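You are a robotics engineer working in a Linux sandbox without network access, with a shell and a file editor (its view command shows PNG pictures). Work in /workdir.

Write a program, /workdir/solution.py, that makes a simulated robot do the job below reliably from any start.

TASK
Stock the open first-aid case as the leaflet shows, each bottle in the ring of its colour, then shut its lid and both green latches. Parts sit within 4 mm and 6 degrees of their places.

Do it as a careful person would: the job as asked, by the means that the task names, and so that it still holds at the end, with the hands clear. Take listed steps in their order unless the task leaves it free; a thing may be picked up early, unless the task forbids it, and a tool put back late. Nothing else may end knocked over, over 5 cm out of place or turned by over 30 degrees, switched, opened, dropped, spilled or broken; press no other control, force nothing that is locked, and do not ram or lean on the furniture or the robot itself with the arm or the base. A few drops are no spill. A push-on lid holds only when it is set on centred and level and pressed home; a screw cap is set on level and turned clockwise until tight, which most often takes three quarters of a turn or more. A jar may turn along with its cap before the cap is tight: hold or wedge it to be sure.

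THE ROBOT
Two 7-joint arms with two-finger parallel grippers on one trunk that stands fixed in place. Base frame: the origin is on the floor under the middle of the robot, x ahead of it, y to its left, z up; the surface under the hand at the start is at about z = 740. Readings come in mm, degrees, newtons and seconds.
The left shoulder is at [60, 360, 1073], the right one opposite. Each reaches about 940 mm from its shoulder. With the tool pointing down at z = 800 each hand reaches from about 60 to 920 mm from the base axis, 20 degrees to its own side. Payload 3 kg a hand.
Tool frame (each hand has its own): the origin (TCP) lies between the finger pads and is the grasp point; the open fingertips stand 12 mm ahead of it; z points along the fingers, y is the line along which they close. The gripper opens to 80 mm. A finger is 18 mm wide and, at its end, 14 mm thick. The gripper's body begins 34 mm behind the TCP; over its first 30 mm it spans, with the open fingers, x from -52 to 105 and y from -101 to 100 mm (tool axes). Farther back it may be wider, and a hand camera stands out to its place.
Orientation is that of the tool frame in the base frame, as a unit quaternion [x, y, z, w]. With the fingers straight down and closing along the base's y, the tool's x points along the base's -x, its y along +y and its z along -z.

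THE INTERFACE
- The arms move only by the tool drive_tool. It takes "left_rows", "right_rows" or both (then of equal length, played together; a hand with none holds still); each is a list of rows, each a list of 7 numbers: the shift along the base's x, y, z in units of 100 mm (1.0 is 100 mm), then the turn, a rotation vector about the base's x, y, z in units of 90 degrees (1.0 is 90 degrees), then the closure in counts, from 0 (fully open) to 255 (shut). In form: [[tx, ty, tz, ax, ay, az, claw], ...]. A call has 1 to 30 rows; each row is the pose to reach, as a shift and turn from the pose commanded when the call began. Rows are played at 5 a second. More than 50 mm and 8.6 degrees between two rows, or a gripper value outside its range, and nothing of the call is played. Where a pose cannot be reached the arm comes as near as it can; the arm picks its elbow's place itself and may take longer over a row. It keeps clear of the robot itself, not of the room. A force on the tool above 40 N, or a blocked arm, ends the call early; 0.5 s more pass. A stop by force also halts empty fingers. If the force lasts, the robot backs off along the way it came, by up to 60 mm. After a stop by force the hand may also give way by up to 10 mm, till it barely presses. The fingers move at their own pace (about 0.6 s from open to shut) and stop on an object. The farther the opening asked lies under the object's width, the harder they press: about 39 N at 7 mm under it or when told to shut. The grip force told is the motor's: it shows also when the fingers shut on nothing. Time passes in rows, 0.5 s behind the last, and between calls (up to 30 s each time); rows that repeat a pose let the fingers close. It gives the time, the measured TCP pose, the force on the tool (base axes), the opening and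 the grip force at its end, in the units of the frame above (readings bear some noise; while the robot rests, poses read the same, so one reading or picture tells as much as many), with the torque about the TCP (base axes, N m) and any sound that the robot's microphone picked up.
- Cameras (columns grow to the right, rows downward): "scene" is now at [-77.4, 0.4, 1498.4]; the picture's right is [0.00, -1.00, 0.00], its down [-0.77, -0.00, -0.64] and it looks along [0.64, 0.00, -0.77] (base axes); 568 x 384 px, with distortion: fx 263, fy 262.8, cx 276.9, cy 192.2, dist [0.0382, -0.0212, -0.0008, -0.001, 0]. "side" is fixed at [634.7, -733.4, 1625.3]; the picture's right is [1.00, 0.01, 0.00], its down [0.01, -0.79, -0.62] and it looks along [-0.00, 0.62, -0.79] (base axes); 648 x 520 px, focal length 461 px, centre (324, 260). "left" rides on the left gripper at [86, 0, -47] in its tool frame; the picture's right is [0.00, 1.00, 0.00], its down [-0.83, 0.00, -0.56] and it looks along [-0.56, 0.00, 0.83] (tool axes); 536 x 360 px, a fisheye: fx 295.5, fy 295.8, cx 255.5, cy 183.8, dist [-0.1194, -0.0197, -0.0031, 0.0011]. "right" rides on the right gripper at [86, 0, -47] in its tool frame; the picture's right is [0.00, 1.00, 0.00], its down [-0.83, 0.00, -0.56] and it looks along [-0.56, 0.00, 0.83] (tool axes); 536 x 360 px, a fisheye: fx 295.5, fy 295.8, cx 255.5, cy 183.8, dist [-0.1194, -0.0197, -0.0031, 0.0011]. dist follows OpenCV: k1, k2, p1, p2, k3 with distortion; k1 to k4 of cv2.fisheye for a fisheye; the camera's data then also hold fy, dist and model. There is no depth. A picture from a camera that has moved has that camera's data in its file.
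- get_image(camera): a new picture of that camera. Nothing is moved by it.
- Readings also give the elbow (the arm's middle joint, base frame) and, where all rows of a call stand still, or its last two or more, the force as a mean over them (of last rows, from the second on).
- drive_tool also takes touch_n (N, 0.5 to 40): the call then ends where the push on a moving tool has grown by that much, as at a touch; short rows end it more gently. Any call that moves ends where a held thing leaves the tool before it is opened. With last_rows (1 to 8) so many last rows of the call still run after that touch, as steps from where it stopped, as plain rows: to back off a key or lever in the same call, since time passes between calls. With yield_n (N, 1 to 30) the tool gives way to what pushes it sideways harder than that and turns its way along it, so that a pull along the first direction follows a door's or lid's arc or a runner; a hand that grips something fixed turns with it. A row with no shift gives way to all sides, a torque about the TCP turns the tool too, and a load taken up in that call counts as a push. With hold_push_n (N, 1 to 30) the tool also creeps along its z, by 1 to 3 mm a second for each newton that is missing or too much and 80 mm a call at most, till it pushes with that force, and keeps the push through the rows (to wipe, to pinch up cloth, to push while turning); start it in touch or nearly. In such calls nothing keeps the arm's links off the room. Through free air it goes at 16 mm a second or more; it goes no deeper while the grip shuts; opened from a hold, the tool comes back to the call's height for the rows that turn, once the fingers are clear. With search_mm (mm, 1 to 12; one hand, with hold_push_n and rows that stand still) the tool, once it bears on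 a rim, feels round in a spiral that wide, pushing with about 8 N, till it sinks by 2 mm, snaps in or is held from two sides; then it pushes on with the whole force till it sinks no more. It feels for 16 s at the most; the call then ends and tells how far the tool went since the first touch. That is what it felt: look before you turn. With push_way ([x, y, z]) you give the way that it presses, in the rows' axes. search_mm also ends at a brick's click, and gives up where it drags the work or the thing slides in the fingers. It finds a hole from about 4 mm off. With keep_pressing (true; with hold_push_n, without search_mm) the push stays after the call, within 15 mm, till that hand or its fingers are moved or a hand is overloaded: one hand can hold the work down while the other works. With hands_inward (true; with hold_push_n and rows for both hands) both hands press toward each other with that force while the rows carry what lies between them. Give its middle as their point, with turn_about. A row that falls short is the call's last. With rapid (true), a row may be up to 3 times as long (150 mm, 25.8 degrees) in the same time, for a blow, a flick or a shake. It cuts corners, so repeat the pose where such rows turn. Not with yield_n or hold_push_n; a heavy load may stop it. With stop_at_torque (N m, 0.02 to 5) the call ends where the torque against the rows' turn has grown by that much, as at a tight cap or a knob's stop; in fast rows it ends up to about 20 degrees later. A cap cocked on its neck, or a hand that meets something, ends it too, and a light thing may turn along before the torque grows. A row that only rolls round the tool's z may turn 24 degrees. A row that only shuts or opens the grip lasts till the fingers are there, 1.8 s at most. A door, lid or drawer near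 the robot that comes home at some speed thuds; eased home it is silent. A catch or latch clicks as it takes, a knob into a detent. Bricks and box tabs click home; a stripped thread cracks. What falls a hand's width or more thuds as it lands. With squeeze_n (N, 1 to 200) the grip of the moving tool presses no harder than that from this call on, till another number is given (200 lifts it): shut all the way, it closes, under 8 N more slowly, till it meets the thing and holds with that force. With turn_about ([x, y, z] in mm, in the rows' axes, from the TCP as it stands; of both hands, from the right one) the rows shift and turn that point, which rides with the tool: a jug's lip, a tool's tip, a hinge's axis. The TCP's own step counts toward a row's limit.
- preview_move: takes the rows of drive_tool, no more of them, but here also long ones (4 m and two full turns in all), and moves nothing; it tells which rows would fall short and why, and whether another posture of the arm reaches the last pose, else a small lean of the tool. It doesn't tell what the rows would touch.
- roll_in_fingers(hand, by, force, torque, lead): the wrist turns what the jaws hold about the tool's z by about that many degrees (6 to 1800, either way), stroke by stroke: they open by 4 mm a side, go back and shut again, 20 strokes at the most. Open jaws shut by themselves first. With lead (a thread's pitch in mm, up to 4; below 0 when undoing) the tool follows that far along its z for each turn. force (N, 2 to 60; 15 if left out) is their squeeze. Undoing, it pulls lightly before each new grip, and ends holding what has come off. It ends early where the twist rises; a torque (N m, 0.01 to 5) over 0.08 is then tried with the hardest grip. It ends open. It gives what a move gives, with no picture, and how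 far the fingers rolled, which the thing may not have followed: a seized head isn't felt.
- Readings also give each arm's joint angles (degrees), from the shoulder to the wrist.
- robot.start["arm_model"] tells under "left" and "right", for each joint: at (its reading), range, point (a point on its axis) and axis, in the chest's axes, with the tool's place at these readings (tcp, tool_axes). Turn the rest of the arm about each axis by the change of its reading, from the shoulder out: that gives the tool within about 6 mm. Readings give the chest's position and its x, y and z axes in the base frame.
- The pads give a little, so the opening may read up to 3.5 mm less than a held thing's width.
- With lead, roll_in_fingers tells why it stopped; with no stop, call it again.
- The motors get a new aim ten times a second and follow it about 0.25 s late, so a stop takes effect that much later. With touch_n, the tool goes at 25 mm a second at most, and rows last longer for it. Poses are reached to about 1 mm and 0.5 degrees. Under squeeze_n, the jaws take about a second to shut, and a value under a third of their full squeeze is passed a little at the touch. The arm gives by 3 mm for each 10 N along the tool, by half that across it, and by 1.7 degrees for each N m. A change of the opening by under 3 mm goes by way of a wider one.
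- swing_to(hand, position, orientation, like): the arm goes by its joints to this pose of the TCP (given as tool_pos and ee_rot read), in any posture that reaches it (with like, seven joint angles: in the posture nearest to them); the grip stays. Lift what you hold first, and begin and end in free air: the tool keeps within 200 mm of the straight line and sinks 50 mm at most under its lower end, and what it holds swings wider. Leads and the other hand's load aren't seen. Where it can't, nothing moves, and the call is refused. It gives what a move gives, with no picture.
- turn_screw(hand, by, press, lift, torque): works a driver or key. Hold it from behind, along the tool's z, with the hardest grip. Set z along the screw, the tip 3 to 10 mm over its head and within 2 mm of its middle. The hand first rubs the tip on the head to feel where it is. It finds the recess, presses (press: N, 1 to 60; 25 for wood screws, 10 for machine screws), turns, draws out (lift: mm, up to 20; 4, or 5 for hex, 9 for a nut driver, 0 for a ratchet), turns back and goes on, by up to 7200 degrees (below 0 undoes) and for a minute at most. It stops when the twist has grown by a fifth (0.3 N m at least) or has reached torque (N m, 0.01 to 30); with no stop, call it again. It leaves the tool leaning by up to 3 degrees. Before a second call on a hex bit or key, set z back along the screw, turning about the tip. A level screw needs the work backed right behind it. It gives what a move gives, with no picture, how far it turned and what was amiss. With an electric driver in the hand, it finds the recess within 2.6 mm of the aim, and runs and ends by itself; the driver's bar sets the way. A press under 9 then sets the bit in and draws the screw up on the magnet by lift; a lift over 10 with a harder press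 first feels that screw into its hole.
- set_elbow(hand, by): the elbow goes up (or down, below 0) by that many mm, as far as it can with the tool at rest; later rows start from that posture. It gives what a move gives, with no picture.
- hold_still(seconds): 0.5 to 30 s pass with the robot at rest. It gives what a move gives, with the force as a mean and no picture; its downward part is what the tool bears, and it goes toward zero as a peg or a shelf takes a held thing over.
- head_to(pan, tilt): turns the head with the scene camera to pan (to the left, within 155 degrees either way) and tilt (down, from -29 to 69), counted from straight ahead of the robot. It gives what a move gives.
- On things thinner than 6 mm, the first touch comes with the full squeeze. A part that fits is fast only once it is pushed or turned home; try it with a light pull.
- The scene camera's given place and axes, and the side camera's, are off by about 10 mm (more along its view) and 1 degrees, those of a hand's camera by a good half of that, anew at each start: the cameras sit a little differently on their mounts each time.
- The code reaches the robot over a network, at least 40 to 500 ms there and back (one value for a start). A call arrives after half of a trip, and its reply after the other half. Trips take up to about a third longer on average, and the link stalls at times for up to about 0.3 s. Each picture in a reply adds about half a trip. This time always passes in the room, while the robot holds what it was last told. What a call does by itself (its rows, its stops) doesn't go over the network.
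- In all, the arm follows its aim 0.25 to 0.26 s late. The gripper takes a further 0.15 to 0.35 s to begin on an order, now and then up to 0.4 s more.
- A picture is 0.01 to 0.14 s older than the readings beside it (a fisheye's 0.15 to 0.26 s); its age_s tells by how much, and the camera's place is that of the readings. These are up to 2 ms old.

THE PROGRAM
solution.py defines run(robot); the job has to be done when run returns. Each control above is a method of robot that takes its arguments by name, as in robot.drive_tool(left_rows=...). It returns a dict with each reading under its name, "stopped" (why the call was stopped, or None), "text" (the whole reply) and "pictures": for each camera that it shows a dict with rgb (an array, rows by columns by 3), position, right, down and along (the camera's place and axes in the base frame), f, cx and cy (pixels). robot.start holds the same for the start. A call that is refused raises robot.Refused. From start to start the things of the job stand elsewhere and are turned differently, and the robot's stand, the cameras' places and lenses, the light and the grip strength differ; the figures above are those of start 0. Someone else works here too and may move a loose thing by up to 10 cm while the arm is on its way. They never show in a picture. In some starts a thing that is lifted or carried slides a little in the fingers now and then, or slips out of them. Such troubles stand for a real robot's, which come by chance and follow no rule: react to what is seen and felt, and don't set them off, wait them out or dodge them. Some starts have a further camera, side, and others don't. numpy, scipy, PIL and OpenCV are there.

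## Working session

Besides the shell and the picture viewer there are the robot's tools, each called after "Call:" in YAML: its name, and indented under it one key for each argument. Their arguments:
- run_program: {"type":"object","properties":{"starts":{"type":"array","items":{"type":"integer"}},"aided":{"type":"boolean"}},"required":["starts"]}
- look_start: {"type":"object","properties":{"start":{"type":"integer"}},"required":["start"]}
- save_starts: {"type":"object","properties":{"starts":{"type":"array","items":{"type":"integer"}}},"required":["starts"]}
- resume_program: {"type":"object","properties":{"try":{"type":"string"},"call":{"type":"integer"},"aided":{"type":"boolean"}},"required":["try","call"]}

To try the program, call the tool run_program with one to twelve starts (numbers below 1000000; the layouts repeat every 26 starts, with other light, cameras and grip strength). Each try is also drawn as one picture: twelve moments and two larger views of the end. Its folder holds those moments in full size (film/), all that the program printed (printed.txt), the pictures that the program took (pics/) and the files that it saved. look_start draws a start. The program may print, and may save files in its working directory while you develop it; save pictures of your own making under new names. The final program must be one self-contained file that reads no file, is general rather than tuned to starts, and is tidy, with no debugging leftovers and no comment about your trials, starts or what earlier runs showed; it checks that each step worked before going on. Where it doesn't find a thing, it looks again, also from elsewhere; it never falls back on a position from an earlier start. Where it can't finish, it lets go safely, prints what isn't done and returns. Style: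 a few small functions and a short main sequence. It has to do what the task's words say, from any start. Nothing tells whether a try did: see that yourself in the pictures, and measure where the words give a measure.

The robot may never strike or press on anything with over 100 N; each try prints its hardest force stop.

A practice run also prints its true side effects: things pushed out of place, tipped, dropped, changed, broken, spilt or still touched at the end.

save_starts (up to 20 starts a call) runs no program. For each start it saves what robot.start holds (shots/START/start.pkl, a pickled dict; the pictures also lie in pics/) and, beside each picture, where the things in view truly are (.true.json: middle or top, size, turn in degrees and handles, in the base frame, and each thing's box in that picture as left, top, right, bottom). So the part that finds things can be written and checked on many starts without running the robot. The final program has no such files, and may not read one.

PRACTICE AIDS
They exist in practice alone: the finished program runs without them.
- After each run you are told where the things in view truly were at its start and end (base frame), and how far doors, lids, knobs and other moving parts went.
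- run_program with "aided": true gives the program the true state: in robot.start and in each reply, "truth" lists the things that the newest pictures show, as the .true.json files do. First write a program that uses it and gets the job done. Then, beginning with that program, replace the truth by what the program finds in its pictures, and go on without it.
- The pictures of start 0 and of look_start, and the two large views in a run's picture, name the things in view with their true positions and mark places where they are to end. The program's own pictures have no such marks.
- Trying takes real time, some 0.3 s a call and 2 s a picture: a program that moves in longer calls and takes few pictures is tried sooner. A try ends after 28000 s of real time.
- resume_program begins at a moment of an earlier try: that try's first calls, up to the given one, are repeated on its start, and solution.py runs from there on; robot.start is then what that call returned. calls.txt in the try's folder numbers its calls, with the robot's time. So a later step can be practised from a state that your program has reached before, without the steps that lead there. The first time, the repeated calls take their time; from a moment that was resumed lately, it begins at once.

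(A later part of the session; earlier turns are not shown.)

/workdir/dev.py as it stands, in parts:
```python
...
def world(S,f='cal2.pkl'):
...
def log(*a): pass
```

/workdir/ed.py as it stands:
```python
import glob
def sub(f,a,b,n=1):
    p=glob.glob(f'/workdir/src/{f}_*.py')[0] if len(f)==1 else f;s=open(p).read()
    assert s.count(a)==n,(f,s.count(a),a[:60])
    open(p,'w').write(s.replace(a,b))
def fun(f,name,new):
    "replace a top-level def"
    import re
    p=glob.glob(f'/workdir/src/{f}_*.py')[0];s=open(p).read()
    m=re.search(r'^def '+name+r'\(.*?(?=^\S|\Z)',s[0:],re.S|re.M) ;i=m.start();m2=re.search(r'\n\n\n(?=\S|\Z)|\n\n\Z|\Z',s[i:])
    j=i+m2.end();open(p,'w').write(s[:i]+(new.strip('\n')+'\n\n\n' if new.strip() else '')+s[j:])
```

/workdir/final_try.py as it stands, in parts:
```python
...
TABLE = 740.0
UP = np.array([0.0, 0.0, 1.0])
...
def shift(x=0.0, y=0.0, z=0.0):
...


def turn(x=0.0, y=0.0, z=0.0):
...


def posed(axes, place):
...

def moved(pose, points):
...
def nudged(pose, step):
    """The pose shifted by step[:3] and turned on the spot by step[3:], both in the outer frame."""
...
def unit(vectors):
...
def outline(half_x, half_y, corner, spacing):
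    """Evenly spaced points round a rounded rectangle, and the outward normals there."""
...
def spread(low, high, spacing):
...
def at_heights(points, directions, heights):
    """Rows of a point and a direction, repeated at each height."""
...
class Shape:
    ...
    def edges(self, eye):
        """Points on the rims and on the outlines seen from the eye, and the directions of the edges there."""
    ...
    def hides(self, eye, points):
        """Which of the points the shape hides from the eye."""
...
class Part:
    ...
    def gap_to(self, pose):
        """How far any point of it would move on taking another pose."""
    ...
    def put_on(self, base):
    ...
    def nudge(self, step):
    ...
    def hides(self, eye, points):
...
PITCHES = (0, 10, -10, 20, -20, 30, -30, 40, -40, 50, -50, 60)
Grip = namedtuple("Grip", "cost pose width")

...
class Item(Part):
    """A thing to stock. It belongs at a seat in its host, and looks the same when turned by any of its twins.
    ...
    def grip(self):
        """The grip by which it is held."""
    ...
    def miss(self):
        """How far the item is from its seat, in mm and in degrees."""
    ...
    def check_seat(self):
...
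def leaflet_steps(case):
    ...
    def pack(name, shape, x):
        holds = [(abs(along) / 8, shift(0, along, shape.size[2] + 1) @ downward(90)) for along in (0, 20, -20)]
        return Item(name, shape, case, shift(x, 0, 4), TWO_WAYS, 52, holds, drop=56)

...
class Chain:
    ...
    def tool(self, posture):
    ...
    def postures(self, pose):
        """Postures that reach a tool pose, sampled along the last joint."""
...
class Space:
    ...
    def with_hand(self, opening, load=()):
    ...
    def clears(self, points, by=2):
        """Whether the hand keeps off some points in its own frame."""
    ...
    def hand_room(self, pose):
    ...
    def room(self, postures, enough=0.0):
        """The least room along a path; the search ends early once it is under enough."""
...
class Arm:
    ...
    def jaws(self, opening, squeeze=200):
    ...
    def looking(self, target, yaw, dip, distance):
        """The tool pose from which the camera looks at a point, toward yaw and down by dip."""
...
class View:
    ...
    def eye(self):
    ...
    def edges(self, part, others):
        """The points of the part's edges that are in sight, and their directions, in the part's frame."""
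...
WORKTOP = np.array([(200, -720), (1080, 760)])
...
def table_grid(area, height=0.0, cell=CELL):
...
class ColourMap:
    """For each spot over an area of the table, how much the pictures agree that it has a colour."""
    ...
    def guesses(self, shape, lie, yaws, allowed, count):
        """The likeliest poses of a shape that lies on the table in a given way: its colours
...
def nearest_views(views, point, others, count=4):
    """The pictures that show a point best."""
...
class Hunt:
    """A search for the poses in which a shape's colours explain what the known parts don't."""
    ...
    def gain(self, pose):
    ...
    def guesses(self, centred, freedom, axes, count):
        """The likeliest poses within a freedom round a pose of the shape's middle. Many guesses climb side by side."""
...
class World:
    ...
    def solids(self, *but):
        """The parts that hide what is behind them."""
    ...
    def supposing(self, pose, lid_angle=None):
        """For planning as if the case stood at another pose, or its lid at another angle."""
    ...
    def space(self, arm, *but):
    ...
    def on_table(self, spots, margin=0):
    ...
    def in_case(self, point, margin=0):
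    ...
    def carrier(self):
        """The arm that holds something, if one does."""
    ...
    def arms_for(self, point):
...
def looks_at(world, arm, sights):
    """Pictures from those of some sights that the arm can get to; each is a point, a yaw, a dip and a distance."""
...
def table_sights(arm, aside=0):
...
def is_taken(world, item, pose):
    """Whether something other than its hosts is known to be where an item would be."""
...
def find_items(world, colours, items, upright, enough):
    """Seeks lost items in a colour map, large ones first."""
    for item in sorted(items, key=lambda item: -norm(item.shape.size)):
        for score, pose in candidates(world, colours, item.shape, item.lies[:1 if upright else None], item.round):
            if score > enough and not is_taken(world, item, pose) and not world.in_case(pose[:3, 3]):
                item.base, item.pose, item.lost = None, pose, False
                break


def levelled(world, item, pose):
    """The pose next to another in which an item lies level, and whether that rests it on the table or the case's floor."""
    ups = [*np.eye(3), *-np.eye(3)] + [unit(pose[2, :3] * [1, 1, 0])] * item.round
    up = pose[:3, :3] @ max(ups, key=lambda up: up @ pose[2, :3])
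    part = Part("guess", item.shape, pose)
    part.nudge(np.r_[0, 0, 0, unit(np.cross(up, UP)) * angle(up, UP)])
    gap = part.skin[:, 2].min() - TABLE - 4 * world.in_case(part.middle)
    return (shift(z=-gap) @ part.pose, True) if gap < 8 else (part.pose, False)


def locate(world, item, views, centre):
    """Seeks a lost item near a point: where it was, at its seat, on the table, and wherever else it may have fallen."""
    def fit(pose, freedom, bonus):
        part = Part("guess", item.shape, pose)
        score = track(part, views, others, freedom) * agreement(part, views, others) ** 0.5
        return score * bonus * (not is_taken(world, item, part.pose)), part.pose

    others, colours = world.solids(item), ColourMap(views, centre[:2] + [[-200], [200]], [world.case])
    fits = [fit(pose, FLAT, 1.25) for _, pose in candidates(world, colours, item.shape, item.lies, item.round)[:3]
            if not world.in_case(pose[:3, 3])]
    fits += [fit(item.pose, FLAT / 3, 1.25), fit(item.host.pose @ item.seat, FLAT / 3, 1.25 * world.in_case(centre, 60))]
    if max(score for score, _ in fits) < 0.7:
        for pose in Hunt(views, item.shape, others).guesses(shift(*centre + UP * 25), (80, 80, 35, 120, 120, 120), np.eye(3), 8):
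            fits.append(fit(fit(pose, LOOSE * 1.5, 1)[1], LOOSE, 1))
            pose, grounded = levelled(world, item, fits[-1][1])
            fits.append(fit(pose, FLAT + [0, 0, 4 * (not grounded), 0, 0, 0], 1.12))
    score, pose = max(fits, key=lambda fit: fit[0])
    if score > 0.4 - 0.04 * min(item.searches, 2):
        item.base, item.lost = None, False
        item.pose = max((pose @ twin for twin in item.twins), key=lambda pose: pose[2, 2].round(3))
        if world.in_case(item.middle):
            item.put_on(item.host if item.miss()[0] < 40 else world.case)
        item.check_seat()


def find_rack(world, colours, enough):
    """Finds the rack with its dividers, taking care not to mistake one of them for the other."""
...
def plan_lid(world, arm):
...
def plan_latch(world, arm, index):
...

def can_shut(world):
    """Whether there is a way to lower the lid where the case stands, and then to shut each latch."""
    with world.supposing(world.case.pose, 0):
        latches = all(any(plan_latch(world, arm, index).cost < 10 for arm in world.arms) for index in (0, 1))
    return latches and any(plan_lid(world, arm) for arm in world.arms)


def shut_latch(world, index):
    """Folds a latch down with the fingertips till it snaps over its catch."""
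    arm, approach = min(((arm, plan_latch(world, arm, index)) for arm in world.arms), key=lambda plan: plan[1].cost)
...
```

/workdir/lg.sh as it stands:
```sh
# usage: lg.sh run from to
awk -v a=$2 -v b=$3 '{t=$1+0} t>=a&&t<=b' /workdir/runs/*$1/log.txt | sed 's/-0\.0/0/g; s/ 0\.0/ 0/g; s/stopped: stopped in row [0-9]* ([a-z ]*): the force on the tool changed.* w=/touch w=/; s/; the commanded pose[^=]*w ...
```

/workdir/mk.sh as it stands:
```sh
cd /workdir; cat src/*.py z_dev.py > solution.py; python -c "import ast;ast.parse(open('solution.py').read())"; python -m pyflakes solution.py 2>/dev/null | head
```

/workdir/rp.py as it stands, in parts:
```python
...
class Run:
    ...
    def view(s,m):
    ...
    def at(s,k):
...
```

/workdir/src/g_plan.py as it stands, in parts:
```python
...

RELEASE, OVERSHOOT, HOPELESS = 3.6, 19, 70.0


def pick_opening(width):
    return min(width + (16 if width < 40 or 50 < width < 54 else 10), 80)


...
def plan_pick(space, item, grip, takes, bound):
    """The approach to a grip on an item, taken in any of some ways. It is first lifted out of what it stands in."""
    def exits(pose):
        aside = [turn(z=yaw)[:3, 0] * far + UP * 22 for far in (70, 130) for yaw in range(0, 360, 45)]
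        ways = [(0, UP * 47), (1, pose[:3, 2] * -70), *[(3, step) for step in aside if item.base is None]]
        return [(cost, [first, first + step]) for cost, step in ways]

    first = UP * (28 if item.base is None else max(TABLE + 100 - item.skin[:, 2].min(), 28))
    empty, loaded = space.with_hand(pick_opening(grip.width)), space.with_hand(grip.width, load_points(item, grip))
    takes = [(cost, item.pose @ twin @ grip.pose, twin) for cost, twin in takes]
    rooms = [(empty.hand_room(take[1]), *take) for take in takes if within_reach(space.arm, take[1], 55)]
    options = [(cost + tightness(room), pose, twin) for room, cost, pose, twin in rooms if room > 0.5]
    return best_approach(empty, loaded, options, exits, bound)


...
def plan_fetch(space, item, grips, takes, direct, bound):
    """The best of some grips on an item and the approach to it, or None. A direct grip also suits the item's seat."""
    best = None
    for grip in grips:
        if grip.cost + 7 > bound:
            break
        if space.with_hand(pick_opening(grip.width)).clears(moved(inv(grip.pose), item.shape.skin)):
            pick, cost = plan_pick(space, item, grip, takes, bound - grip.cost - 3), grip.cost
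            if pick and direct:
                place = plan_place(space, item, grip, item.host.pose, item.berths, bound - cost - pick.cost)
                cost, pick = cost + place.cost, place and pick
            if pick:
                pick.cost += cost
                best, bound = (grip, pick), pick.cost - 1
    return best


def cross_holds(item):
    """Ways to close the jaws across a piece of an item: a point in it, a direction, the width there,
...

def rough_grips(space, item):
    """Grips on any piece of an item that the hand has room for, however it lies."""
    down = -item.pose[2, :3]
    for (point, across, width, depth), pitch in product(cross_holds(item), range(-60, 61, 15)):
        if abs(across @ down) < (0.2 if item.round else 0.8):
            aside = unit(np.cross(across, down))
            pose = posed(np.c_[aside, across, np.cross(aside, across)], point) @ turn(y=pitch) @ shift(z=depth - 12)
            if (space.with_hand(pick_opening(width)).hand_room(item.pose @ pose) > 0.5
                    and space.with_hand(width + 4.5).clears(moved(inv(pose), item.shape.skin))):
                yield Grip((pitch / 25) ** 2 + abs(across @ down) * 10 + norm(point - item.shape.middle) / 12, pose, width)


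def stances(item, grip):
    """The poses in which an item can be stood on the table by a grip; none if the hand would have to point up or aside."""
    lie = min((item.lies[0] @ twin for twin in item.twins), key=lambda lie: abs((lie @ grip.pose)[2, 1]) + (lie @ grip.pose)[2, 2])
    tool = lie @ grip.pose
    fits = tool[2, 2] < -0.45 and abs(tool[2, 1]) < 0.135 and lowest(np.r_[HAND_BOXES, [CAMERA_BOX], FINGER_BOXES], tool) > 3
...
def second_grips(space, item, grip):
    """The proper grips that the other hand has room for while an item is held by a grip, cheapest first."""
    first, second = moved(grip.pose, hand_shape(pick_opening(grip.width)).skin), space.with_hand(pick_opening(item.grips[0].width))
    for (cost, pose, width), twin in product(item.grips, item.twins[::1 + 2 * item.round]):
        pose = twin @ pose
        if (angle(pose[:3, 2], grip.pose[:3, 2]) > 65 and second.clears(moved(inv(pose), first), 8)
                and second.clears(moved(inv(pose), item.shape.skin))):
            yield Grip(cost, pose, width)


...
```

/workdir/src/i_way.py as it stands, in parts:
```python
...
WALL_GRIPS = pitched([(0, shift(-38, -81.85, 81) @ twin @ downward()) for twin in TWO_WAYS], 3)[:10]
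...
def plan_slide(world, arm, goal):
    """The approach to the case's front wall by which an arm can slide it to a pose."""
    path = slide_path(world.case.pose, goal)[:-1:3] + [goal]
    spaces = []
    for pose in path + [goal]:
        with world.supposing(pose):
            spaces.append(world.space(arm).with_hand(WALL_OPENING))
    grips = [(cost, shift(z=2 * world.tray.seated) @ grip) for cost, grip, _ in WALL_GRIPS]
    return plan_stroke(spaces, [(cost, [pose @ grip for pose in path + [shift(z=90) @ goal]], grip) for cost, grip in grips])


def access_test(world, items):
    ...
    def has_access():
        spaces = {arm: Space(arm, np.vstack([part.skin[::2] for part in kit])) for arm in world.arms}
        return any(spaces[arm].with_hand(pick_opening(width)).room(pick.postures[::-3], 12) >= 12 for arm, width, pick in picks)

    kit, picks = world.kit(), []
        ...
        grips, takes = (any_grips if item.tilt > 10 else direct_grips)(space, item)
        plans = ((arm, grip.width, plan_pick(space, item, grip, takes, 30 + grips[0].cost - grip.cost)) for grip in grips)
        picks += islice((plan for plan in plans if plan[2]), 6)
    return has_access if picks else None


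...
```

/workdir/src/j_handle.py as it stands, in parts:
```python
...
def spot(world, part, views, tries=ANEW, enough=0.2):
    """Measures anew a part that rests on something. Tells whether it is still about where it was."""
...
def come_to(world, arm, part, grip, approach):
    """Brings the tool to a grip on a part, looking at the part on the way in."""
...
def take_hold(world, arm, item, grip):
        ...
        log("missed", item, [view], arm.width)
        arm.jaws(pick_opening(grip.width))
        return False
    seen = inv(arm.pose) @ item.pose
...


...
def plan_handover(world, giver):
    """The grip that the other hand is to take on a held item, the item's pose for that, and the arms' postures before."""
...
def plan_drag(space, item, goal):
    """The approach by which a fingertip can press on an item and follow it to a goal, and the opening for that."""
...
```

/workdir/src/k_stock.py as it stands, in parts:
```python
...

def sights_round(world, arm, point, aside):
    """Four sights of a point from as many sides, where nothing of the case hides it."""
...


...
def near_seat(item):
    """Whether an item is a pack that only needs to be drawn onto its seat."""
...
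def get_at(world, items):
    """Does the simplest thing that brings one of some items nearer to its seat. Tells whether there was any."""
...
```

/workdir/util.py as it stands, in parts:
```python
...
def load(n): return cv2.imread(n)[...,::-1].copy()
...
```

```bash
cd /workdir && sed -n 1,75p src/d_arm.py | cut -c1-200; grep -n "class Space" -A62 src/*.py | cut -d- -f3- | cut -c1-170 | tail -64
```

```text
# ---------------------------------------------------------------- moving an arm

CAMERA = shift(85.8, 0, -47.25) @ turn(y=-34.21) @ turn(z=90)
LINK_BALLS = np.array([                       # link, centre, radius; for the right arm
    (2, 0, 0, -200, 62), (2, 0, 0, -90, 62), (3, 0, 0, 55, 64), (3, 0, 0, -55, 64), (3, -82, 90, 0, 62),
    (4, 0, 0, -235, 58), (4, 0, 25, -180, 56), (4, 0, 70, -135, 46), (4, 0, 88, -88, 42),
    (4, 0, 85, -42, 48), (4, 0, 72, 0, 56), (5, 0, 0, -17, 53), (5, 0, 0, 17, 53), (5, 45, 0, 0, 52),
    (5, 88, 38, 0, 52), (6, 0, 0, 15, 48), (6, 0, 0, 70, 54)], float)
HAND_BALLS = [(7, 0, 62, -70, 62), (7, 0, -62, -70, 62), (7, 0, 0, -40, 68), (7, 90, 0, -62, 36)]
FOOT_BALLS = [(0, 0, 0, height, 75) for height in (0, -100, -200)]
HAND_BOXES = np.array([                       # x, y and z ranges in the tool frame
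    (-20, 20, -102, 102, -62, -34), (-26, 26, -104, 104, -118, -62), (-34, 34, -90, 90, -148, -108),
    (-52, -20, -17, 17, -82, -43), (20, 80, -6, 6, -100, -66)], float)
CAMERA_BOX = np.array((74, 112, -14, 14, -84, -47), float)
FINGER_BOXES = np.array([(-9, 9, 0, 14, -6, 12), (-9.5, 9.5, 4, 17.5, -11, -6), (-10, 10, 4, 22, -17, -11),
                         (-11, 11, 4, 26.5, -34, -17)])
MAST = np.array(list(product((-200, -170, -140), (-40, -20, 0, 20, 40), range(740, 1500, 20))))
AMPLE = 25.0
FELL_SHORT = "the arm fell short"


def box_distance(boxes, points):
    """The least distance between any of the boxes and any of the points; negative inside."""
    low, high, points = boxes.T[0::2, :, None], boxes.T[1::2, :, None], np.ascontiguousarray(points.T)
    points = points.compress(((points > low.min(1) - 28) & (points < high.max(1) + 28)).all(0), axis=1)[:, None]
    beyond = np.maximum(low - points, points - high)
    return (norm(np.maximum(beyond, 0), axis=0) + np.minimum(beyond.max(0), 0)).min(initial=np.inf)


def finger_boxes(opening):
    one = FINGER_BOXES + np.array([0, 0, 1, 1, 0, 0]) * opening / 2
    return np.r_[one, one[:, [0, 1, 3, 2, 4, 5]] * [1, 1, -1, -1, 1, 1]]


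def lowest(boxes, pose):
    """The height of the lowest corner of some boxes at a pose."""
    return np.minimum(boxes[:, 0::2] * pose[2, :3], boxes[:, 1::2] * pose[2, :3]).sum(1).min() + pose[2, 3]


@cache
def hand_shape(opening):
    boxes = np.r_[HAND_BOXES, finger_boxes(opening), [CAMERA_BOX]].reshape(-1, 3, 2)
    return Shape(*[block("plain", x.mean(), y.mean(), z, np.ptp(x) / 2, np.ptp(y) / 2) for x, y, z in boxes], spacing=10)


class Space:
    """The obstacles around one arm, as points. Room is the clearance, less a margin for the coarser parts.
    Only so many ways are tried in one space."""

    def __init__(self, arm, points):
        self.arm, self.points = arm, np.asfortranarray(np.r_[points, MAST])
        self.tree = cKDTree(self.points, balanced_tree=False)
        self.fingers = finger_boxes(arm.width)
        self.load = moved(arm.held.offset, arm.held.shape.skin[::3]) if arm.held else ()
        self.body = np.r_[HAND_BOXES, [CAMERA_BOX + np.repeat(arm.mount[:3, 3] - CAMERA[:3, 3], 2)]]
        self.others, self.other_radii = arm.other.balls(arm.other.parked)
        self.patience = repeat(True, 2500)

    def beside(self, posture):
        """The same with the other arm in a posture, rather than parked."""
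        space = copy(self)
        space.others = self.arm.other.balls(posture)[0]
        return space

    def with_hand(self, opening, load=()):
        space = copy(self)
        space.fingers, space.load = finger_boxes(opening), load
        return space

    def clears(self, points, by=2):
        """Whether the hand keeps off some points in its own frame."""
        return box_distance(self.fingers, points) > by and box_distance(self.body, points) > by

    def load_room(self, pose):
        if not len(self.load):
src/d_arm.py:46:class Space:
    """The obstacles around one arm, as points. Room is the clearance, less a margin for the coarser parts.
    Only so many ways are tried in one space."""

    def __init__(self, arm, points):
        self.arm, self.points = arm, np.asfortranarray(np.r_[points, MAST])
        self.tree = cKDTree(self.points, balanced_tree=False)
        self.fingers = finger_boxes(arm.width)
        self.load = moved(arm.held.offset, arm.held.shape.skin[::3]) if arm.held else ()
        self.body = np.r_[HAND_BOXES, [CAMERA_BOX + np.repeat(arm.mount[:3, 3] - CAMERA[:3, 3], 2)]]
        self.others, self.other_radii = arm.other.balls(arm.other.parked)
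        self.patience = repeat(True, 2500)

    def beside(self, posture):
        """The same with the other arm in a posture, rather than parked."""
        space = copy(self)
        space.others = self.arm.other.balls(posture)[0]
        return space

    def with_hand(self, opening, load=()):
        space = copy(self)
        space.fingers, space.load = finger_boxes(opening), load
        return space

    def clears(self, points, by=2):
        """Whether the hand keeps off some points in its own frame."""
        return box_distance(self.fingers, points) > by and box_distance(self.body, points) > by

    def load_room(self, pose):
        if not len(self.load):
            return AMPLE
        points = moved(pose, self.load)
        return min(self.tree.query(points, distance_upper_bound=AMPLE + 5)[0].min(), points[:, 2].min() - TABLE) - 4

    def hand_room(self, pose):
        near = moved(inv(pose), self.points[(abs(self.points - moved(pose, (10, 0, -60))) < 160).all(1)])
        room = min(AMPLE, self.load_room(pose))
        for boxes, margin in ((self.fingers, 0), (self.body, 2)):
            room = min(room, box_distance(boxes, near) - margin, (lowest(boxes, pose) - TABLE - margin) * 2)
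        return room

    def link_room(self, postures):
        centres, radii = self.arm.balls(postures)
        links = len(LINK_BALLS)
        gaps = self.tree.query(centres[:, :links], distance_upper_bound=100)[0]
        gaps = (np.minimum(gaps, centres[:, :links, 2] - TABLE) - radii[:links]).min(1)
        apart = norm(centres[:, :, None] - self.others[0], axis=3) - radii[:, None] - self.other_radii
        return np.minimum(np.minimum(gaps - 6, apart.min((1, 2)) / 2 - 5), AMPLE)

    def room(self, postures, enough=0.0):
        """The least room along a path; the search ends early once it is under enough."""
        room = self.link_room(postures).min()
        for pose in self.arm.chain.frames(postures)[:, -1]:
            if room < enough:
                break
            room = min(room, self.hand_room(pose))
        return room


class Arm:
    """One arm with its gripper and camera."""

    def __init__(self, robot, side):
```

```bash
cd /workdir && grep -h " stock " runs/0{28,29,35,36,38}*/log.txt | awk '{$1="";$2="";$NF=""; print}' | sort | uniq -c; sh lg.sh 035_start84 1690 1800 130; python - <<'E'
from ed import *
fun('k','sights_round','''def sights_round(world, arm, point):
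    """Four sights of a point from as many sides, where nothing of the case hides it; other ones each time."""
    toward = np.degrees(np.arctan2(*(point - arm.chain.shoulder)[1::-1])) + arm.chance.uniform(-25, 25)
    sights = [(point, toward + yaw, dip, 330) for yaw, dip in zip(range(-110, 111, 10), cycle((55, 66, 78)))]
    eyes = [(arm.looking(*sight) @ arm.mount)[:3, 3] for sight in sights]
    sights = [sight for sight, eye in zip(sights, eyes)
              if not any(part.hides(eye, point[None] + UP * 20)[0] for part in (world.case, world.lid))] or sights
    return [sights[index] for index in np.unique(np.linspace(0, len(sights) - 1, 4).astype(int))]
''')
fun('k','seek','''def look_round(world, item, point):
    """Seeks an item, if it is lost, in pictures taken from all round a point."""
    centre = np.r_[point[:2], TABLE + 25]
    arm = world.arms_for(centre)[0]
    views = item.lost and looks_at(world, arm, sights_round(world, arm, centre))
    if views:
        if world.in_case(centre, 40):
            spot(world, world.case, views)
        locate(world, item, views, centre)


def sweep(world, items):
    """Seeks lost items all over the table, from new sides each time; then closer where their colours show, and in the case."""
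    aside = (40, -40, 0)[items[0].searches % 3]
    views = [view for arm in world.arms for view in looks_at(world, arm, table_sights(arm, aside))]
    colours = ColourMap(views, WORKTOP, [world.case, world.lid])
    if world.rack.offset is None:
        find_rack(world, colours, 0.25)
    find_items(world, colours, [item for item in items if item.lost], False, 0.15)
    log("sweep", items[0], views, [item.name for item in items if item.lost])
    for item in [item for item in items if item.lost]:
        for place in glimpses(world, item, views)[item.searches % 3:][:1] + [world.case.middle]:
            look_round(world, item, place)


def seek(world, items):
    """Looks for lost items: first where they last were, then everywhere else."""
    for item in [item for item in items if item.offset is not None]:
        look_round(world, item, item.middle)
    if any(item.lost for item in items):
        sweep(world, items)
    for item in items:
        item.searches = (item.searches + 1) * item.lost
''')
sub('h','''def levelled(world''','''def glimpses(world, item, views):
    """The places on the table where the pictures show an item's colours and nothing known explains them, likeliest first."""
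    found, heaps = [], cKDTree(world.furniture[:, :2])
    for centre in table_grid(world.worktop + [[120], [-60]], 25, 270).reshape(-1, 3):
        hunt = Hunt(nearest_views(views, centre, [world.case, world.lid], 3), item.shape, world.solids(item))
        found += [(hunt.gain(pose), moved(pose, item.shape.middle))
                  for pose in hunt.guesses(shift(*centre), (90, 90, 10, 120, 120, 120), np.eye(3), 1)]
    return [place for _, place in sorted(found, key=lambda guess: -guess[0]) if world.on_table(place) and heaps.query(place[:2])[0] > 10]


def levelled(world''')
sub('h','''        return score * bonus * (not is_taken(world, item, part.pose)), part.pose
''','''        witnesses = sum(len(view.edges(part, others)[0]) > 0.2 * len(part.shape.rims) for view in views)
        return score * bonus * (1 if witnesses > 1 else 0.6) * (not is_taken(world, item, part.pose)), part.pose
''')
sub('h','''and wherever else it may have fallen."""''','''and wherever else it may have fallen.
    What only one picture shows counts less."""''')
fun('l','can_shut','''def can_shut(world):
    """Whether there is a way to lower the lid where the case stands, and then to shut each latch, even if the case creeps."""
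    def can_latch(creep, bound):
        with world.supposing(shift(*creep) @ world.case.pose, 0):
            return all(any(plan_latch(world, arm, index).cost < bound for arm in world.arms) for index in (0, 1))

    return (can_latch((0, 0), 10) and any(plan_lid(world, arm) for arm in world.arms)
            and all(can_latch(creep, HOPELESS) for creep in product((8, -8), repeat=2)))
''')
E
sh mk.sh; cat > t23.py <<'E'
from rp import *
import dev,time,sys;dev.log=lambda *a:None
# how many views would witness each truly found item
for d in sorted(glob.glob('runs/03[568]_start*')):
    if not any(' seek ' in l and 'False 0' in l for l in open(d+'/log.txt')): continue
    R=Run(d[5:])
    for k,r in enumerate(R.rec):
        if r['tag']=='seek' and ' False 0' in r['line']:
            w,it,V=R.at(k);o=w.solids(it);f=sorted(len(v.edges(it,o)[0])/len(it.shape.rims) for v in V)
            print(d[5:8],d[14:],it.name[:8],'%.2f'%f[-2],end=' | ')
E
python t23.py
```

```text
      1   stock case ['pink roll'] 
     59   stock case [] 
1696s #286 seek pink roll True 0.39 [-36.3 -65.1 -12.7] 00 False
1750s #287 sweep pink roll []
1750s #288 plan pink roll right direct 6.17 [0.0 0 20.0]
1762s #289 spot pink roll 0.43 [2.7 1.2 0 0 0 0]
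1767s #290 spot pink roll 0.43 [0.5 -0.1 0 0 0 0]
1775s #291 grip pink roll 35.00 [0.9 -0.1 0.4 -0.2 0 -0.1] 215
1791s #292 spot case 0.47 [-0.1 -0.1 0 0 0 -0.1]
1791s #293 spot tray 0.43 [0 0 0 0 0 0]
1791s #294 load pink roll 0.64 0.64 [-0.3 0 0 0.2 -0.3 0.1]
1796s #295 spot case 0.40 [0 0.1 0 0 0 0]
1796s #296 spot tray 0.40 [0 0 0 0 0 0]
1796s #297 load pink roll 0.68 0.68 [0.7 0.1 -0.3 0 0.1 0]
035 80 pink rol 0.74 | 035 84 lotion b 1.13 | 035 86 low divi 0.72 | 035 86 saline b 0.93 | 035 87 tray 0.68 | 035 88 gauze ba 0.89 | 035 89 gauze ba 0.88 | 035 91 lotion b 0.88 | 036 101 tray 0.66 | 036 102 syrup ca 0.85 | 036 102 iodine b 0.90 | 036 102 lotion b 1.12 | 036 103 gauze ba 0.89 | 036 95 bottle c 0.73 | 036 95 bottle c 0.74 | 036 95 bottle c 0.75 | 036 97 wipes pa 0.54 | 036 98 spirit b 0.96 | 038 106 saline b 1.15 | 038 106 tray 0.66 | 038 107 iodine b 1.09 | 038 111 bottle c 0.75 | 038 111 tray 0.68 | 038 116 tall div 0.78 | 038 116 wipes pa 0.57 | 038 116 pink rol 0.62 | 038 116 pink rol 0.68 | 038 118 bottle c 0.78 | 038 118 bottle c 0.78 | 038 119 syrup ca 0.75 | 038 119 pink rol 0.75 | 038 121 bottle c 0.73 | 038 121 bottle c 0.73 | 038 121 bottle c 0.74 | 038 121 lotion b 0.88 | 
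```

```bash
cd /workdir && python - <<'E'
from ed import *
sub('h','''                item.base, item.pose, item.lost = None, pose, False
                break
''','''                if item.offset is None:
                    gaps = cKDTree(moved(pose, item.shape.skin)[:, :2]).query(world.furniture[:, :2])[0]
                    world.furniture = world.furniture[gaps > 20]
                item.base, item.pose, item.lost = None, pose, False
                break
''')
sub('h','"""Seeks lost items in a colour map, large ones first."""','"""Seeks lost items in a colour map, large ones first. One that is seen for the first time is no longer taken for furniture."""')
E
sh mk.sh
cat > drops.py <<'E'
"makes resting poses of dropped items -> drops.pkl"
from rp import *
import dev,time,sys;dev.log=lambda *a:None
fine={}
def dense(shape,sp):
    if (id(shape),sp) not in fine:
        pts=[]
        for x,y,lo,hi,hx,hy,c,wall in shape.pieces:
            for inset in (0,wall)[:1+(wall>0)]:
                o=outline(hx-inset,hy-inset,c-inset,sp)[0]+(x,y);pts.append(at_heights(o,UP,spread(lo,hi,sp))[:,:3])
            for inset in np.arange(sp,wall or min(hx,hy),sp):
                pts.append(at_heights(outline(hx-inset,hy-inset,c-inset,sp)[0]+(x,y),UP,[lo,hi])[:,:3])
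        fine[id(shape),sp]=(np.vstack(pts).astype(np.float32),shape)
    return fine[id(shape),sp][0]
def settle(w,it,pose,rng):
    o=np.r_[moved(pose,it.shape.middle)[:2]-220,TABLE-20];N=np.array([440,440,330]);G=np.zeros(N,bool);G[:,:,:20]=True
    for p in w.solids(it)+[w.lid]:
        c=np.floor(moved(p.pose,dense(p.shape,.8))-o).astype(int);c=c[((c>=0)&(c<N)).all(1)];G[tuple(c.T)]=True
    G=G.ravel();S=dense(it.shape,1.5);S=S[rng.permutation(len(S))[:9000]];com=S.mean(0);S=S-com;L=norm(S,axis=1).mean()
    def hits(R,p,S=S):
        c=(S@R.T.astype(np.float32)+(p-o).astype(np.float32)).astype(np.int32).clip(0,N-1);return G[(c[:,0]*N[1]+c[:,1])*N[2]+c[:,2]]
    R,p=pose[:3,:3],moved(pose,com)
    if hits(R,p).any(): return None
    stall=0;best=p[2]
    while stall<260:
        h=hits(R,p-UP*.6)
        if not h.any(): p=p-UP*.6
        else:
            h|=hits(R,p-UP*1.4);C=S[h]@R.T+p;a=C[rng.integers(len(C))];mode=rng.integers(4)
            if mode<2: a=C[np.argmin(norm((C-p)[:,:2],axis=1)+rng.normal(0,4,len(C)))]
            ax=unit(np.cross(UP,p-a)+1e-6)+rng.normal(0,(.1,.6,.6,1)[mode],3)
            D=Rotation.from_rotvec(unit(ax)*rng.uniform(.5,1.6)/L).as_matrix();R2,p2=D@R,a+D@(p-a)+rng.normal(0,(.1,.1,.3,.6)[mode],3)*[1,1,.2]+UP*.05
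            if p2[2]<p[2]+.05 and p2[2]<best+.6 and not hits(R2,p2).any(): R,p=R2,p2
        stall+=1
        if p[2]<best-.25: best,stall=p[2],0
    return posed(R,p)@shift(*-com)
if __name__=='__main__':
    rng=np.random.default_rng(int(sys.argv[1]));out=[];t=time.time()
    for d in rng.permutation(sorted(glob.glob('runs/03[68]_start*'))):
        R=Run(d[5:]);ks=[k for k,r in enumerate(R.rec) if r['tag']=='plan' and 'direct' in r['line']]
        for k in rng.permutation(ks)[:6]:
            w,it,_=R.at(k)
            if it.base is not None or it.tilt>5: continue
            seat=it.host.pose@it.seat;s=1 if rng.random()<.55 else rng.uniform(.3,1)
            xy=it.middle+(moved(seat,it.shape.middle)-it.middle)*s+rng.normal(0,18,3)
            P=posed(Rotation.from_rotvec(rng.normal(0,(25,25,15 if s==1 else 90)),degrees=True).as_matrix()@seat[:3,:3],np.r_[xy[:2],TABLE+215])@shift(*-it.shape.middle)
            T=settle(w,it,P,rng)
            if T is None: continue
            it.pose=T
            if not w.in_case(it.middle,70) and w.space(w.arms[0],it).tree.query(it.skin)[0].min()>25 and it.tilt<10: continue
            out.append((d[5:],int(k),T));print(it.name[:6],moved(inv(w.case.pose),it.middle).round(),round(it.tilt),end=' | ',flush=True)
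    pickle.dump(out,open(f'drops{sys.argv[1]}.pkl','wb'));print(len(out),time.time()-t)
E
timeout 560 python drops.py 0
```

```text
pink r [ 12. -24.  83.] 75 | gauze  [-120.   57.   94.] 7 | bottle [ 70.   6. 100.] 39 | bottle [ 92.  29. 108.] 39 | iodine [ 87. -24.  44.] 93 | pink r [  3. -71.  92.] 72 | saline [-242.  -24.   48.] 0 | tall d [55.  6. 70.] 38 | gauze  [-195.    3.   14.] 4 | wipes  [88. 50. 94.] 15 | gauze  [-100.   -5.   93.] 6 | pink r [  -9. -125.   13.] 1 | pink r [-38. -53.  71.] 90 | saline [115.  30.  43.] 99 | iodine [ 59. -15.  44.] 89 | blue r [-7. 79. 96.] 40 | gauze  [-68.  23.  79.] 1 | gauze  [-46. -26.  97.] 19 | wipes  [-15. -17.  20.] 0 | spirit [ 49.  10. 100.] 119 | blue r [61. 10. 37.] 83 | low di [46. 60. 90.] 48 | blue r [-32.  54.  70.] 90 | syrup  [-393.  -13.   26.] 90 | blue r [-27.  25.  71.] 25 | pink r [ 78. 139.  90.] 74 | pink r [114. 131.  92.] 79 | gauze  [ 34. 137.  87.] 5 | iodine [ 55. -46.  61.] 46 | tall d [-7. -1. 34.] 80 | beige  [ 1. -3. 86.] 41 | spirit [ -10. -160.   22.] 90 | blue r [ 1. -1. 73.] 30 | gauze  [-107.    8.   73.] 8 | pink r [-33. -58.  76.] 54 | saline [  91. -127.   48.] 0 | blue r [-37.  60.  79.] 33 | spirit [73. 42. 80.] 22 | wipes  [  3. -12.  33.] 40 | beige  [ 3.  5. 85.] 20 | iodine [59. 23. 44.] 90 | syrup  [-166.   28.   70.] 61 | blue r [172.  -3.  18.] 90 | blue r [-23.  37.  71.] 90 | saline [157.  76.  16.] 90 | low di [-83. -23.  65.] 32 | syrup  [-100.  -33.   66.] 38 | tall d [165.  40.  54.] 90 | wipes  [-1.  7. 20.] 1 | blue r [-38.  61.  83.] 60 | tall d [69. -4. 46.] 66 | iodine [ 48. 247.  17.] 90 | gauze  [-107.   12.   73.] 8 | lotion [110. -32.  68.] 29 | low di [ -2. -29.   7.] 90 | tray [-55. -18. 109.] 12 | low di [-81.  23.  49.] 81 | pink r [ 24. -24.  87.] 7 | beige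  [  6. -55. 127.] 1 | lotion [ 90. -49.  69.] 28 | pink r [ 11. -24.  83.] 77 | gauze  [-123.   10.   85.] 9 | spirit [ 43. -40.  95.] 92 | pink r [ 37. -52.  86.] 33 | beige  [-6.  3. 85.] 26 | syrup  [-88.  -8.  25.] 0 | lotion [ 28. -83.  98.] 78 | gauze  [-196.   46.   30.] 17 | beige  [ 5. -5. 82.] 73 | bottle [-24. -68. 119.] 2 | blue r [-20.  62.  87.] 82 | tall d [ 181. -159.   45.] 22 | saline [109.  50.  62.] 43 | gauze  [-51. -51.  84.] 9 | blue r [19. 63. 87.] 77 | iodine [ 82. -57.  44.] 79 | low di [-64. -36.  42.] 90 | tray [-64.  28. 108.] 14 | blue r [-40.  59.  74.] 52 | spirit [100.  52.  72.] 61 | gauze  [-70.  20.  77.] 11 | lotion [111. -52.  73.] 26 | syrup  [-81. -29.  84.] 19 | iodine [ 34. -10.  90.] 78 | spirit [69. 59. 81.] 11 | gauze  [-109.    5.   72.] 8 | syrup  [-96. -22.  85.] 14 | bottle [ 81.  29. 123.] 10 | pink r [-30. -36.  71.] 90 | beige  [ 1. -4. 86.] 32 | spirit [ 20. 225.  21.] 90 | blue r [-39.  58.  80.] 73 | saline [104.   2. 106.] 71 | low di [-70.  20.  65.] 32 | beige  [10.  0. 83.] 44 | gauze  [   1. -117.   14.] 5 | pink r [ 29. -66.  91.] 60 | spirit [ 78.  43. 114.] 62 | spirit [ 35. 179.  21.] 90 | beige  [-49. 135.  99.] 15 | pink r [ 16. -22.  82.] 17 | syrup  [-94. -15.  60.] 31 | lotion [114. -60.  86.] 73 | wipes  [ -0. -14.  20.] 0 | bottle [249. -73.  56.] 18 | gauze  [-106.  -17.   75.] 9 | tall d [72.  1. 39.] 7 | gauze  [-80. -49.  79.] 12 | syrup  [-87.  -3.  36.] 29 | blue r [22. 50. 89.] 75 | gauze  [-109.    1.   68.] 4 | tall d [11. 19. 70.] 38 | saline [169. -24.  16.] 90 | blue r [-34.  26.  73.] 38 | blue r [21. 65. 88.] 70 | bottle [192. -47.  87.] 42 | lotion [111. -29.  68.] 40 | syrup  [-94.  -5.  31.] 90 | iodine [  10. -307.   16.] 90 | beige  [ 7. -3. 83.] 33 | tall d [65. 53. 59.] 74 | spirit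 [ 79.  24. 113.] 28 | bottle [ 191. -138.   44.] 0 | pink r [  10. -292.   18.] 90 | wipes  [-108. -220.   33.] 4 | blue r [-39.  59.  82.] 27 | beige  [-9. -6. 84.] 90 | lotion [-98.  56.  77.] 72 | gauze  [-101.   50.   85.] 18 | spirit [74. 59. 82.] 32 | 130 83.47398710250854
```

```bash
cd /workdir && cat dev.py | head -12; cat > bench.py <<'E'
"bench.py SET part/parts [ids]: plans the recovery of dropped items without the robot"
from drops import *
D=pickle.load(open(f'drops{sys.argv[1]}.pkl','rb'));a,b=map(int,sys.argv[2].split('/'))
ids=[int(x) for x in sys.argv[3].split(',')] if sys.argv[3:] else range(len(D))
acts=[];rng=np.random.default_rng(0)
def base(w,it):
    it.put_on(None)
    if w.in_case(it.middle): it.put_on(it.host if it.miss()[0]<40 else w.case)
    it.check_seat()
dev.park=lambda *a:None
def pick_up(w,arm,it,grip,ap):
    arm.posture=ap.postures[0];arm.pose=arm.aim=arm.chain.tool(arm.posture);arm.held=it;it.base=arm;it.offset=inv(grip.pose);it.width=arm.width=grip.width;acts.append('pick'+arm.side[0]+('' if it is ITEM else ':'+it.name[:4]))
dev.pick_up=pick_up
def drag(w,arm,it,step):
    motion=nudged(it.centred,step)@inv(it.centred);ap,_=plan_drag(w.space(arm,it),it,motion@it.pose)
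    if ap:
        it.shoves+=1;it.nudge(step);T=None if near_seat(it) else settle(w,it,shift(z=3)@it.pose,rng);it.pose=it.pose if T is None else T
        p,g=levelled(w,it,it.pose)
        if g and it.gap_to(p)<4: it.pose=p
        base(w,it);acts.append('drag')
    return bool(ap)
dev.drag=drag
def slide(w,goal,arm,ap): w.case.pose=goal;acts.append('slide')
dev.slide_case=slide
def aside(w,arm,*a,**k): it=arm.held;it.base=None;it.pose=shift(0,0,0);it.lost=True;arm.held=None;arm.posture=arm.parked
dev.set_aside=aside
R=None
for i in list(ids)[a::b]:
    n,k,T=D[i]
    if R is None or not R.dir.endswith(n): R=Run(n)
    w,it,_=R.at(k);ITEM=it;it.pose=T;it.shoves=0;acts.clear();t=time.time()
    p,g=levelled(w,it,it.pose)
    if g and it.gap_to(p)<4: it.pose=p
    it.pose=max((it.pose@tw for tw in it.twins),key=lambda p:p[2,2].round(3));base(w,it)
    for arm in w.arms: arm.posture=arm.parked
    head=f'{i} {it.name[:6]} {moved(inv(w.case.pose),it.middle).round().astype(int)} {it.tilt:.0f}'.replace('  ',' ')
    res='FAIL'
    for _ in range(6):
        if it.seated: res='ok';break
        if not dev.get_at(w,[it]): break
        if w.carrier():
            res='ok' if stances(it,it.grip) else 'ok-h' if plan_handover(w,w.carrier()) else 'NOHAND';break
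    print(res,head,*acts,'%.0fs'%(time.time()-t),flush=True)
E
export OMP_NUM_THREADS=1 OPENBLAS_NUM_THREADS=1; (timeout 560 python bench.py 0 0/2 > /tmp/b0.txt 2>&1 & timeout 560 python bench.py 0 1/2 > /tmp/b1.txt 2>&1; wait); cat /tmp/b[01].txt | cut -d' ' -f1 | sort | uniq -c; grep -hv "^ok" /tmp/b[01].txt | sort -k3,3 -k2,2n
```

```text
import os;os.environ["OMP_NUM_THREADS"]=os.environ["OPENBLAS_NUM_THREADS"]="1"
import sys,time,types
from util import *
np.set_printoptions(suppress=True,precision=2,linewidth=200)
for f in sorted(glob.glob('/workdir/src/*.py')): exec(compile(open(f).read(),f,'exec'))
class FakeArm:
    def __init__(s,side): s.side=side;s.mount=CAMERA.copy();s.width=80;s.wood=None;s.other=types.SimpleNamespace(pose=shift(0,0,5000),width=80)
def views_of(S,arms=None):
    P=pickle.load(open(f'/workdir/data/{S}.pkl','rb'));arms=arms or {h:FakeArm(h) for h in('left','right')};V=[]
    for c in P:
        if c['side'] in arms:
            A=arms[c['side']];A.pose=c['tool'];A.other.pose=shift(0,0,5000);v=View(c,A);v.tag=c['tag'];V.append(v)
     39 FAIL
      7 NOHAND
     74 ok
     10 ok-h
FAIL 68 beige [ 5 -5 82] 73 4s
FAIL 94 beige [10 0 83] 44 8s
FAIL 119 beige [ 7 -3 83] 33 5s
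NOHAND 15 blue r [-7 79 96] 40 pickl 5s
FAIL 20 blue r [61 10 37] 83 44s
FAIL 22 blue r [-32 54 70] 90 3s
FAIL 24 blue r [-27 25 71] 25 11s
FAIL 32 blue r [ 1 -1 73] 30 7s
FAIL 36 blue r [-37 60 79] 33 8s
NOHAND 42 blue r [172 -3 18] 90 pickr 3s
FAIL 43 blue r [-23 37 71] 90 4s
FAIL 49 blue r [-38 61 83] 60 7s
FAIL 70 blue r [-20 62 87] 82 slide 9s
FAIL 74 blue r [19 63 87] 77 3s
FAIL 78 blue r [-40 59 74] 52 8s
FAIL 91 blue r [-39 58 80] 73 4s
FAIL 109 blue r [22 50 89] 75 slide 14s
FAIL 113 blue r [-34 26 73] 38 slide 24s
FAIL 114 blue r [21 65 88] 70 3s
FAIL 125 blue r [-39 59 82] 27 9s
FAIL 8 gauze [-195  3  14] 4 32s
FAIL 33 gauze [-107  8  73] 8 20s
FAIL 52 gauze [-107  12  73] 8 16s
FAIL 95 gauze [  1 -117  14] 5 27s
FAIL 105 gauze [-106 -17  75] 9 16s
FAIL 110 gauze [-109  1  68] 4 13s
NOHAND 4 iodine [ 87 -24 44] 93 pickl 1s
FAIL 14 iodine [ 59 -15 44] 89 5s
FAIL 40 iodine [59 23 44] 90 5s
FAIL 75 iodine [ 82 -57 44] 79 3s
FAIL 127 lotion [-98 56 77] 72 5s
FAIL 54 low di [ -2 -29  5] 90 3s
FAIL 76 low di [-64 -36 42] 90 1s
NOHAND 0 pink r [ 12 -24 83] 75 pickr 4s
NOHAND 5 pink r [ 3 -71 92] 72 pickr 1s
FAIL 12 pink r [-38 -53 71] 90 4s
FAIL 26 pink r [114 131 92] 79 11s
FAIL 60 pink r [ 11 -24 83] 77 5s
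FAIL 88 pink r [-30 -36 71] 90 6s
FAIL 13 saline [115 30 43] 99 2s
NOHAND 23 syrup [-393 -13  26] 90 pickl 2s
FAIL 108 syrup [-87 -3 36] 29 8s
NOHAND 117 syrup [-94 -5 30] 90 drag pickl 12s
FAIL 29 tall d [-7 -1 34] 80 2s
FAIL 50 tall d [69 -4 46] 66 2s
FAIL 38 wipes [ 3 -12 33] 40 28s
```

```bash
cd /workdir; grep -n "pick_opening\|in product(item.grips\|_ in WALL_GRIPS" src/*.py | cut -c1-170; python - <<'E'
from ed import *
sub('b','Grip = namedtuple("Grip", "cost pose width")','Grip = namedtuple("Grip", "cost pose width snug", defaults=[False])')
sub('g','''def pick_opening(width):
    return min(width + (16 if width < 40 or 50 < width < 54 else 10), 80)''','''def pick_opening(width, snug=False):
    return min(width + (6 if snug else 16 if width < 40 or 50 < width < 54 else 10), 80)''')
sub('g','empty, loaded = space.with_hand(pick_opening(grip.width))','empty, loaded = space.with_hand(pick_opening(grip.width, grip.snug))')
sub('g','''        if space.with_hand(pick_opening(grip.width)).clears(''','''        if space.with_hand(pick_opening(grip.width, grip.snug)).clears(''')
sub('g','for (cost, pose, width), twin in product','for (cost, pose, width, _), twin in product')
sub('i','for cost, grip, _ in WALL_GRIPS','for cost, grip, *_ in WALL_GRIPS')
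sub('i','with_hand(pick_opening(width)).room(pick.postures[::-3], 12) >= 12 for arm, width, pick in picks)','with_hand(opening).room(pick.postures[::-3], 12) >= 12 for arm, opening, pick in picks)')
sub('i','''        plans = ((arm, grip.width, plan_pick(space, item, grip, takes, 30 + grips[0].cost - grip.cost)) for grip in grips)
''','''        plans = ((arm, pick_opening(grip.width, grip.snug), plan_pick(space, item, grip, takes, 30 + grips[0].cost - grip.cost))
                 for grip in grips)
''')
sub('j','''    arm.jaws(pick_opening(grip.width))
    come_to(''','''    arm.jaws(pick_opening(grip.width, grip.snug))
    come_to(''')
sub('j','''        arm.jaws(pick_opening(grip.width))
        return False''','''        arm.jaws(pick_opening(grip.width, grip.snug))
        return False''')
sub('b','for along in (0, 20, -20)]\n        return Item(name, shape, case, shift(x, 0, 4)','for along in (0, 20, -20, 45, -45)]\n        return Item(name, shape, case, shift(x, 0, 4)')
fun('g','rough_grips','''def rough_grips(space, item):
    """Grips on any piece of an item that the hand has room for, however it lies. Where room is short,
    the fingers are snug round it, go less deep, or come askew."""
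    down = -item.pose[2, :3]
    for (point, across, width, depth), pitch in product(cross_holds(item), range(-60, 61, 15)):
        if abs(across @ down) < (0.55 if item.round else 0.8):
            aside = unit(np.cross(across, down))
            hold = posed(np.c_[aside, across, np.cross(aside, across)], point) @ turn(y=pitch)
            cost = (pitch / 25) ** 2 + abs(across @ down) * 10 + norm(point - item.shape.middle) / 12
            for extra, snug, shallower, skew in MAKESHIFTS:
                pose = hold @ turn(x=skew) @ shift(z=depth - shallower + abs(np.radians(skew)) * width / 2 - 12)
                if (space.with_hand(pick_opening(width, snug)).hand_room(item.pose @ pose) > 0.5
                        and space.with_hand(width + 4.5 + abs(skew) / 4).clears(moved(inv(pose), item.shape.skin))):
                    yield Grip(cost + extra, pose, width, snug)
                    break
''')
sub('g','RELEASE, OVERSHOOT, HOPELESS = 3.6, 19, 70.0\n','RELEASE, OVERSHOOT, HOPELESS = 3.6, 19, 70.0\nMAKESHIFTS = [(0, False, 0, 0), (5, True, 0, 0), (9, True, 3, 0), (12, True, 3, 15), (12, True, 3, -15)]\n')
E
cat > t24.py <<'E'
from drops import *
D=pickle.load(open('drops0.pkl','rb'))
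for i in map(int,sys.argv[1].split(',')):
    n,k,T=D[i];w,it,_=Run(n).at(k);it.pose=T;sp=w.space(w.arms[0],it);t=time.time();g=list(rough_grips(sp,it));print(i,it.name,len(list(cross_holds(it))),sorted({round(h[3],1) for h in cross_holds(it)}),len(g),round(time.time()-t,1))
E
python t24.py 68,22,33,14,54,23,29,38,2,55
```

```text
src/g_plan.py:147:def pick_opening(width):
src/g_plan.py:164:    empty, loaded = space.with_hand(pick_opening(grip.width)), space.with_hand(grip.width, load_points(item, grip))
src/g_plan.py:204:        if space.with_hand(pick_opening(grip.width)).clears(moved(inv(grip.pose), item.shape.skin)):
src/g_plan.py:238:            if (space.with_hand(pick_opening(width)).hand_room(item.pose @ pose) > 0.5
src/g_plan.py:268:    first, second = moved(grip.pose, hand_shape(pick_opening(grip.width)).skin), space.with_hand(pick_opening(item.grips[0].width))
src/g_plan.py:269:    for (cost, pose, width), twin in product(item.grips, item.twins[::1 + 2 * item.round]):
src/i_way.py:45:    grips = [(cost, shift(z=2 * world.tray.seated) @ grip) for cost, grip, _ in WALL_GRIPS]
src/i_way.py:53:        return any(spaces[arm].with_hand(pick_opening(width)).room(pick.postures[::-3], 12) >= 12 for arm, width, pick in picks)
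src/j_handle.py:114:        arm.jaws(pick_opening(grip.width))
src/j_handle.py:127:    arm.jaws(pick_opening(grip.width))
src/j_handle.py:387:    taker.jaws(pick_opening(grip.width))
src/j_handle.py:395:    item.pose, opening = pose if share > 0.3 else item.pose, pick_opening(item.width)
src/l_shut.py:37:            spaces.append(world.space(arm, *world.latches).with_hand(pick_opening(LATCH_WIDTH)))
src/l_shut.py:49:    arm.jaws(pick_opening(LATCH_WIDTH))
src/l_shut.py:62:    arm.jaws(pick_opening(LATCH_WIDTH))
68 beige roll 74 [-6, 6] 5 3.5
22 blue roll 98 [-6, 6] 0 6.7
33 gauze bandage 384 [np.float64(2.8), 6] 0 15.8
14 iodine bottle 240 [np.float64(5.0), 6] 0 7.8
54 low divider 80 [np.float64(0.8), 6] 0 1.6
23 syrup carton 252 [6] 466 5.0
29 tall divider 120 [np.float64(0.8), 6] 3 1.6
38 wipes pack 272 [np.float64(1.4), np.float64(5.4), 6] 0 43.1
2 bottle carrier 456 [np.float64(4.8), 6] 559 56.1
55 tray 1024 [np.float64(0.6), np.float64(3.0), 6] 770 39.9
```

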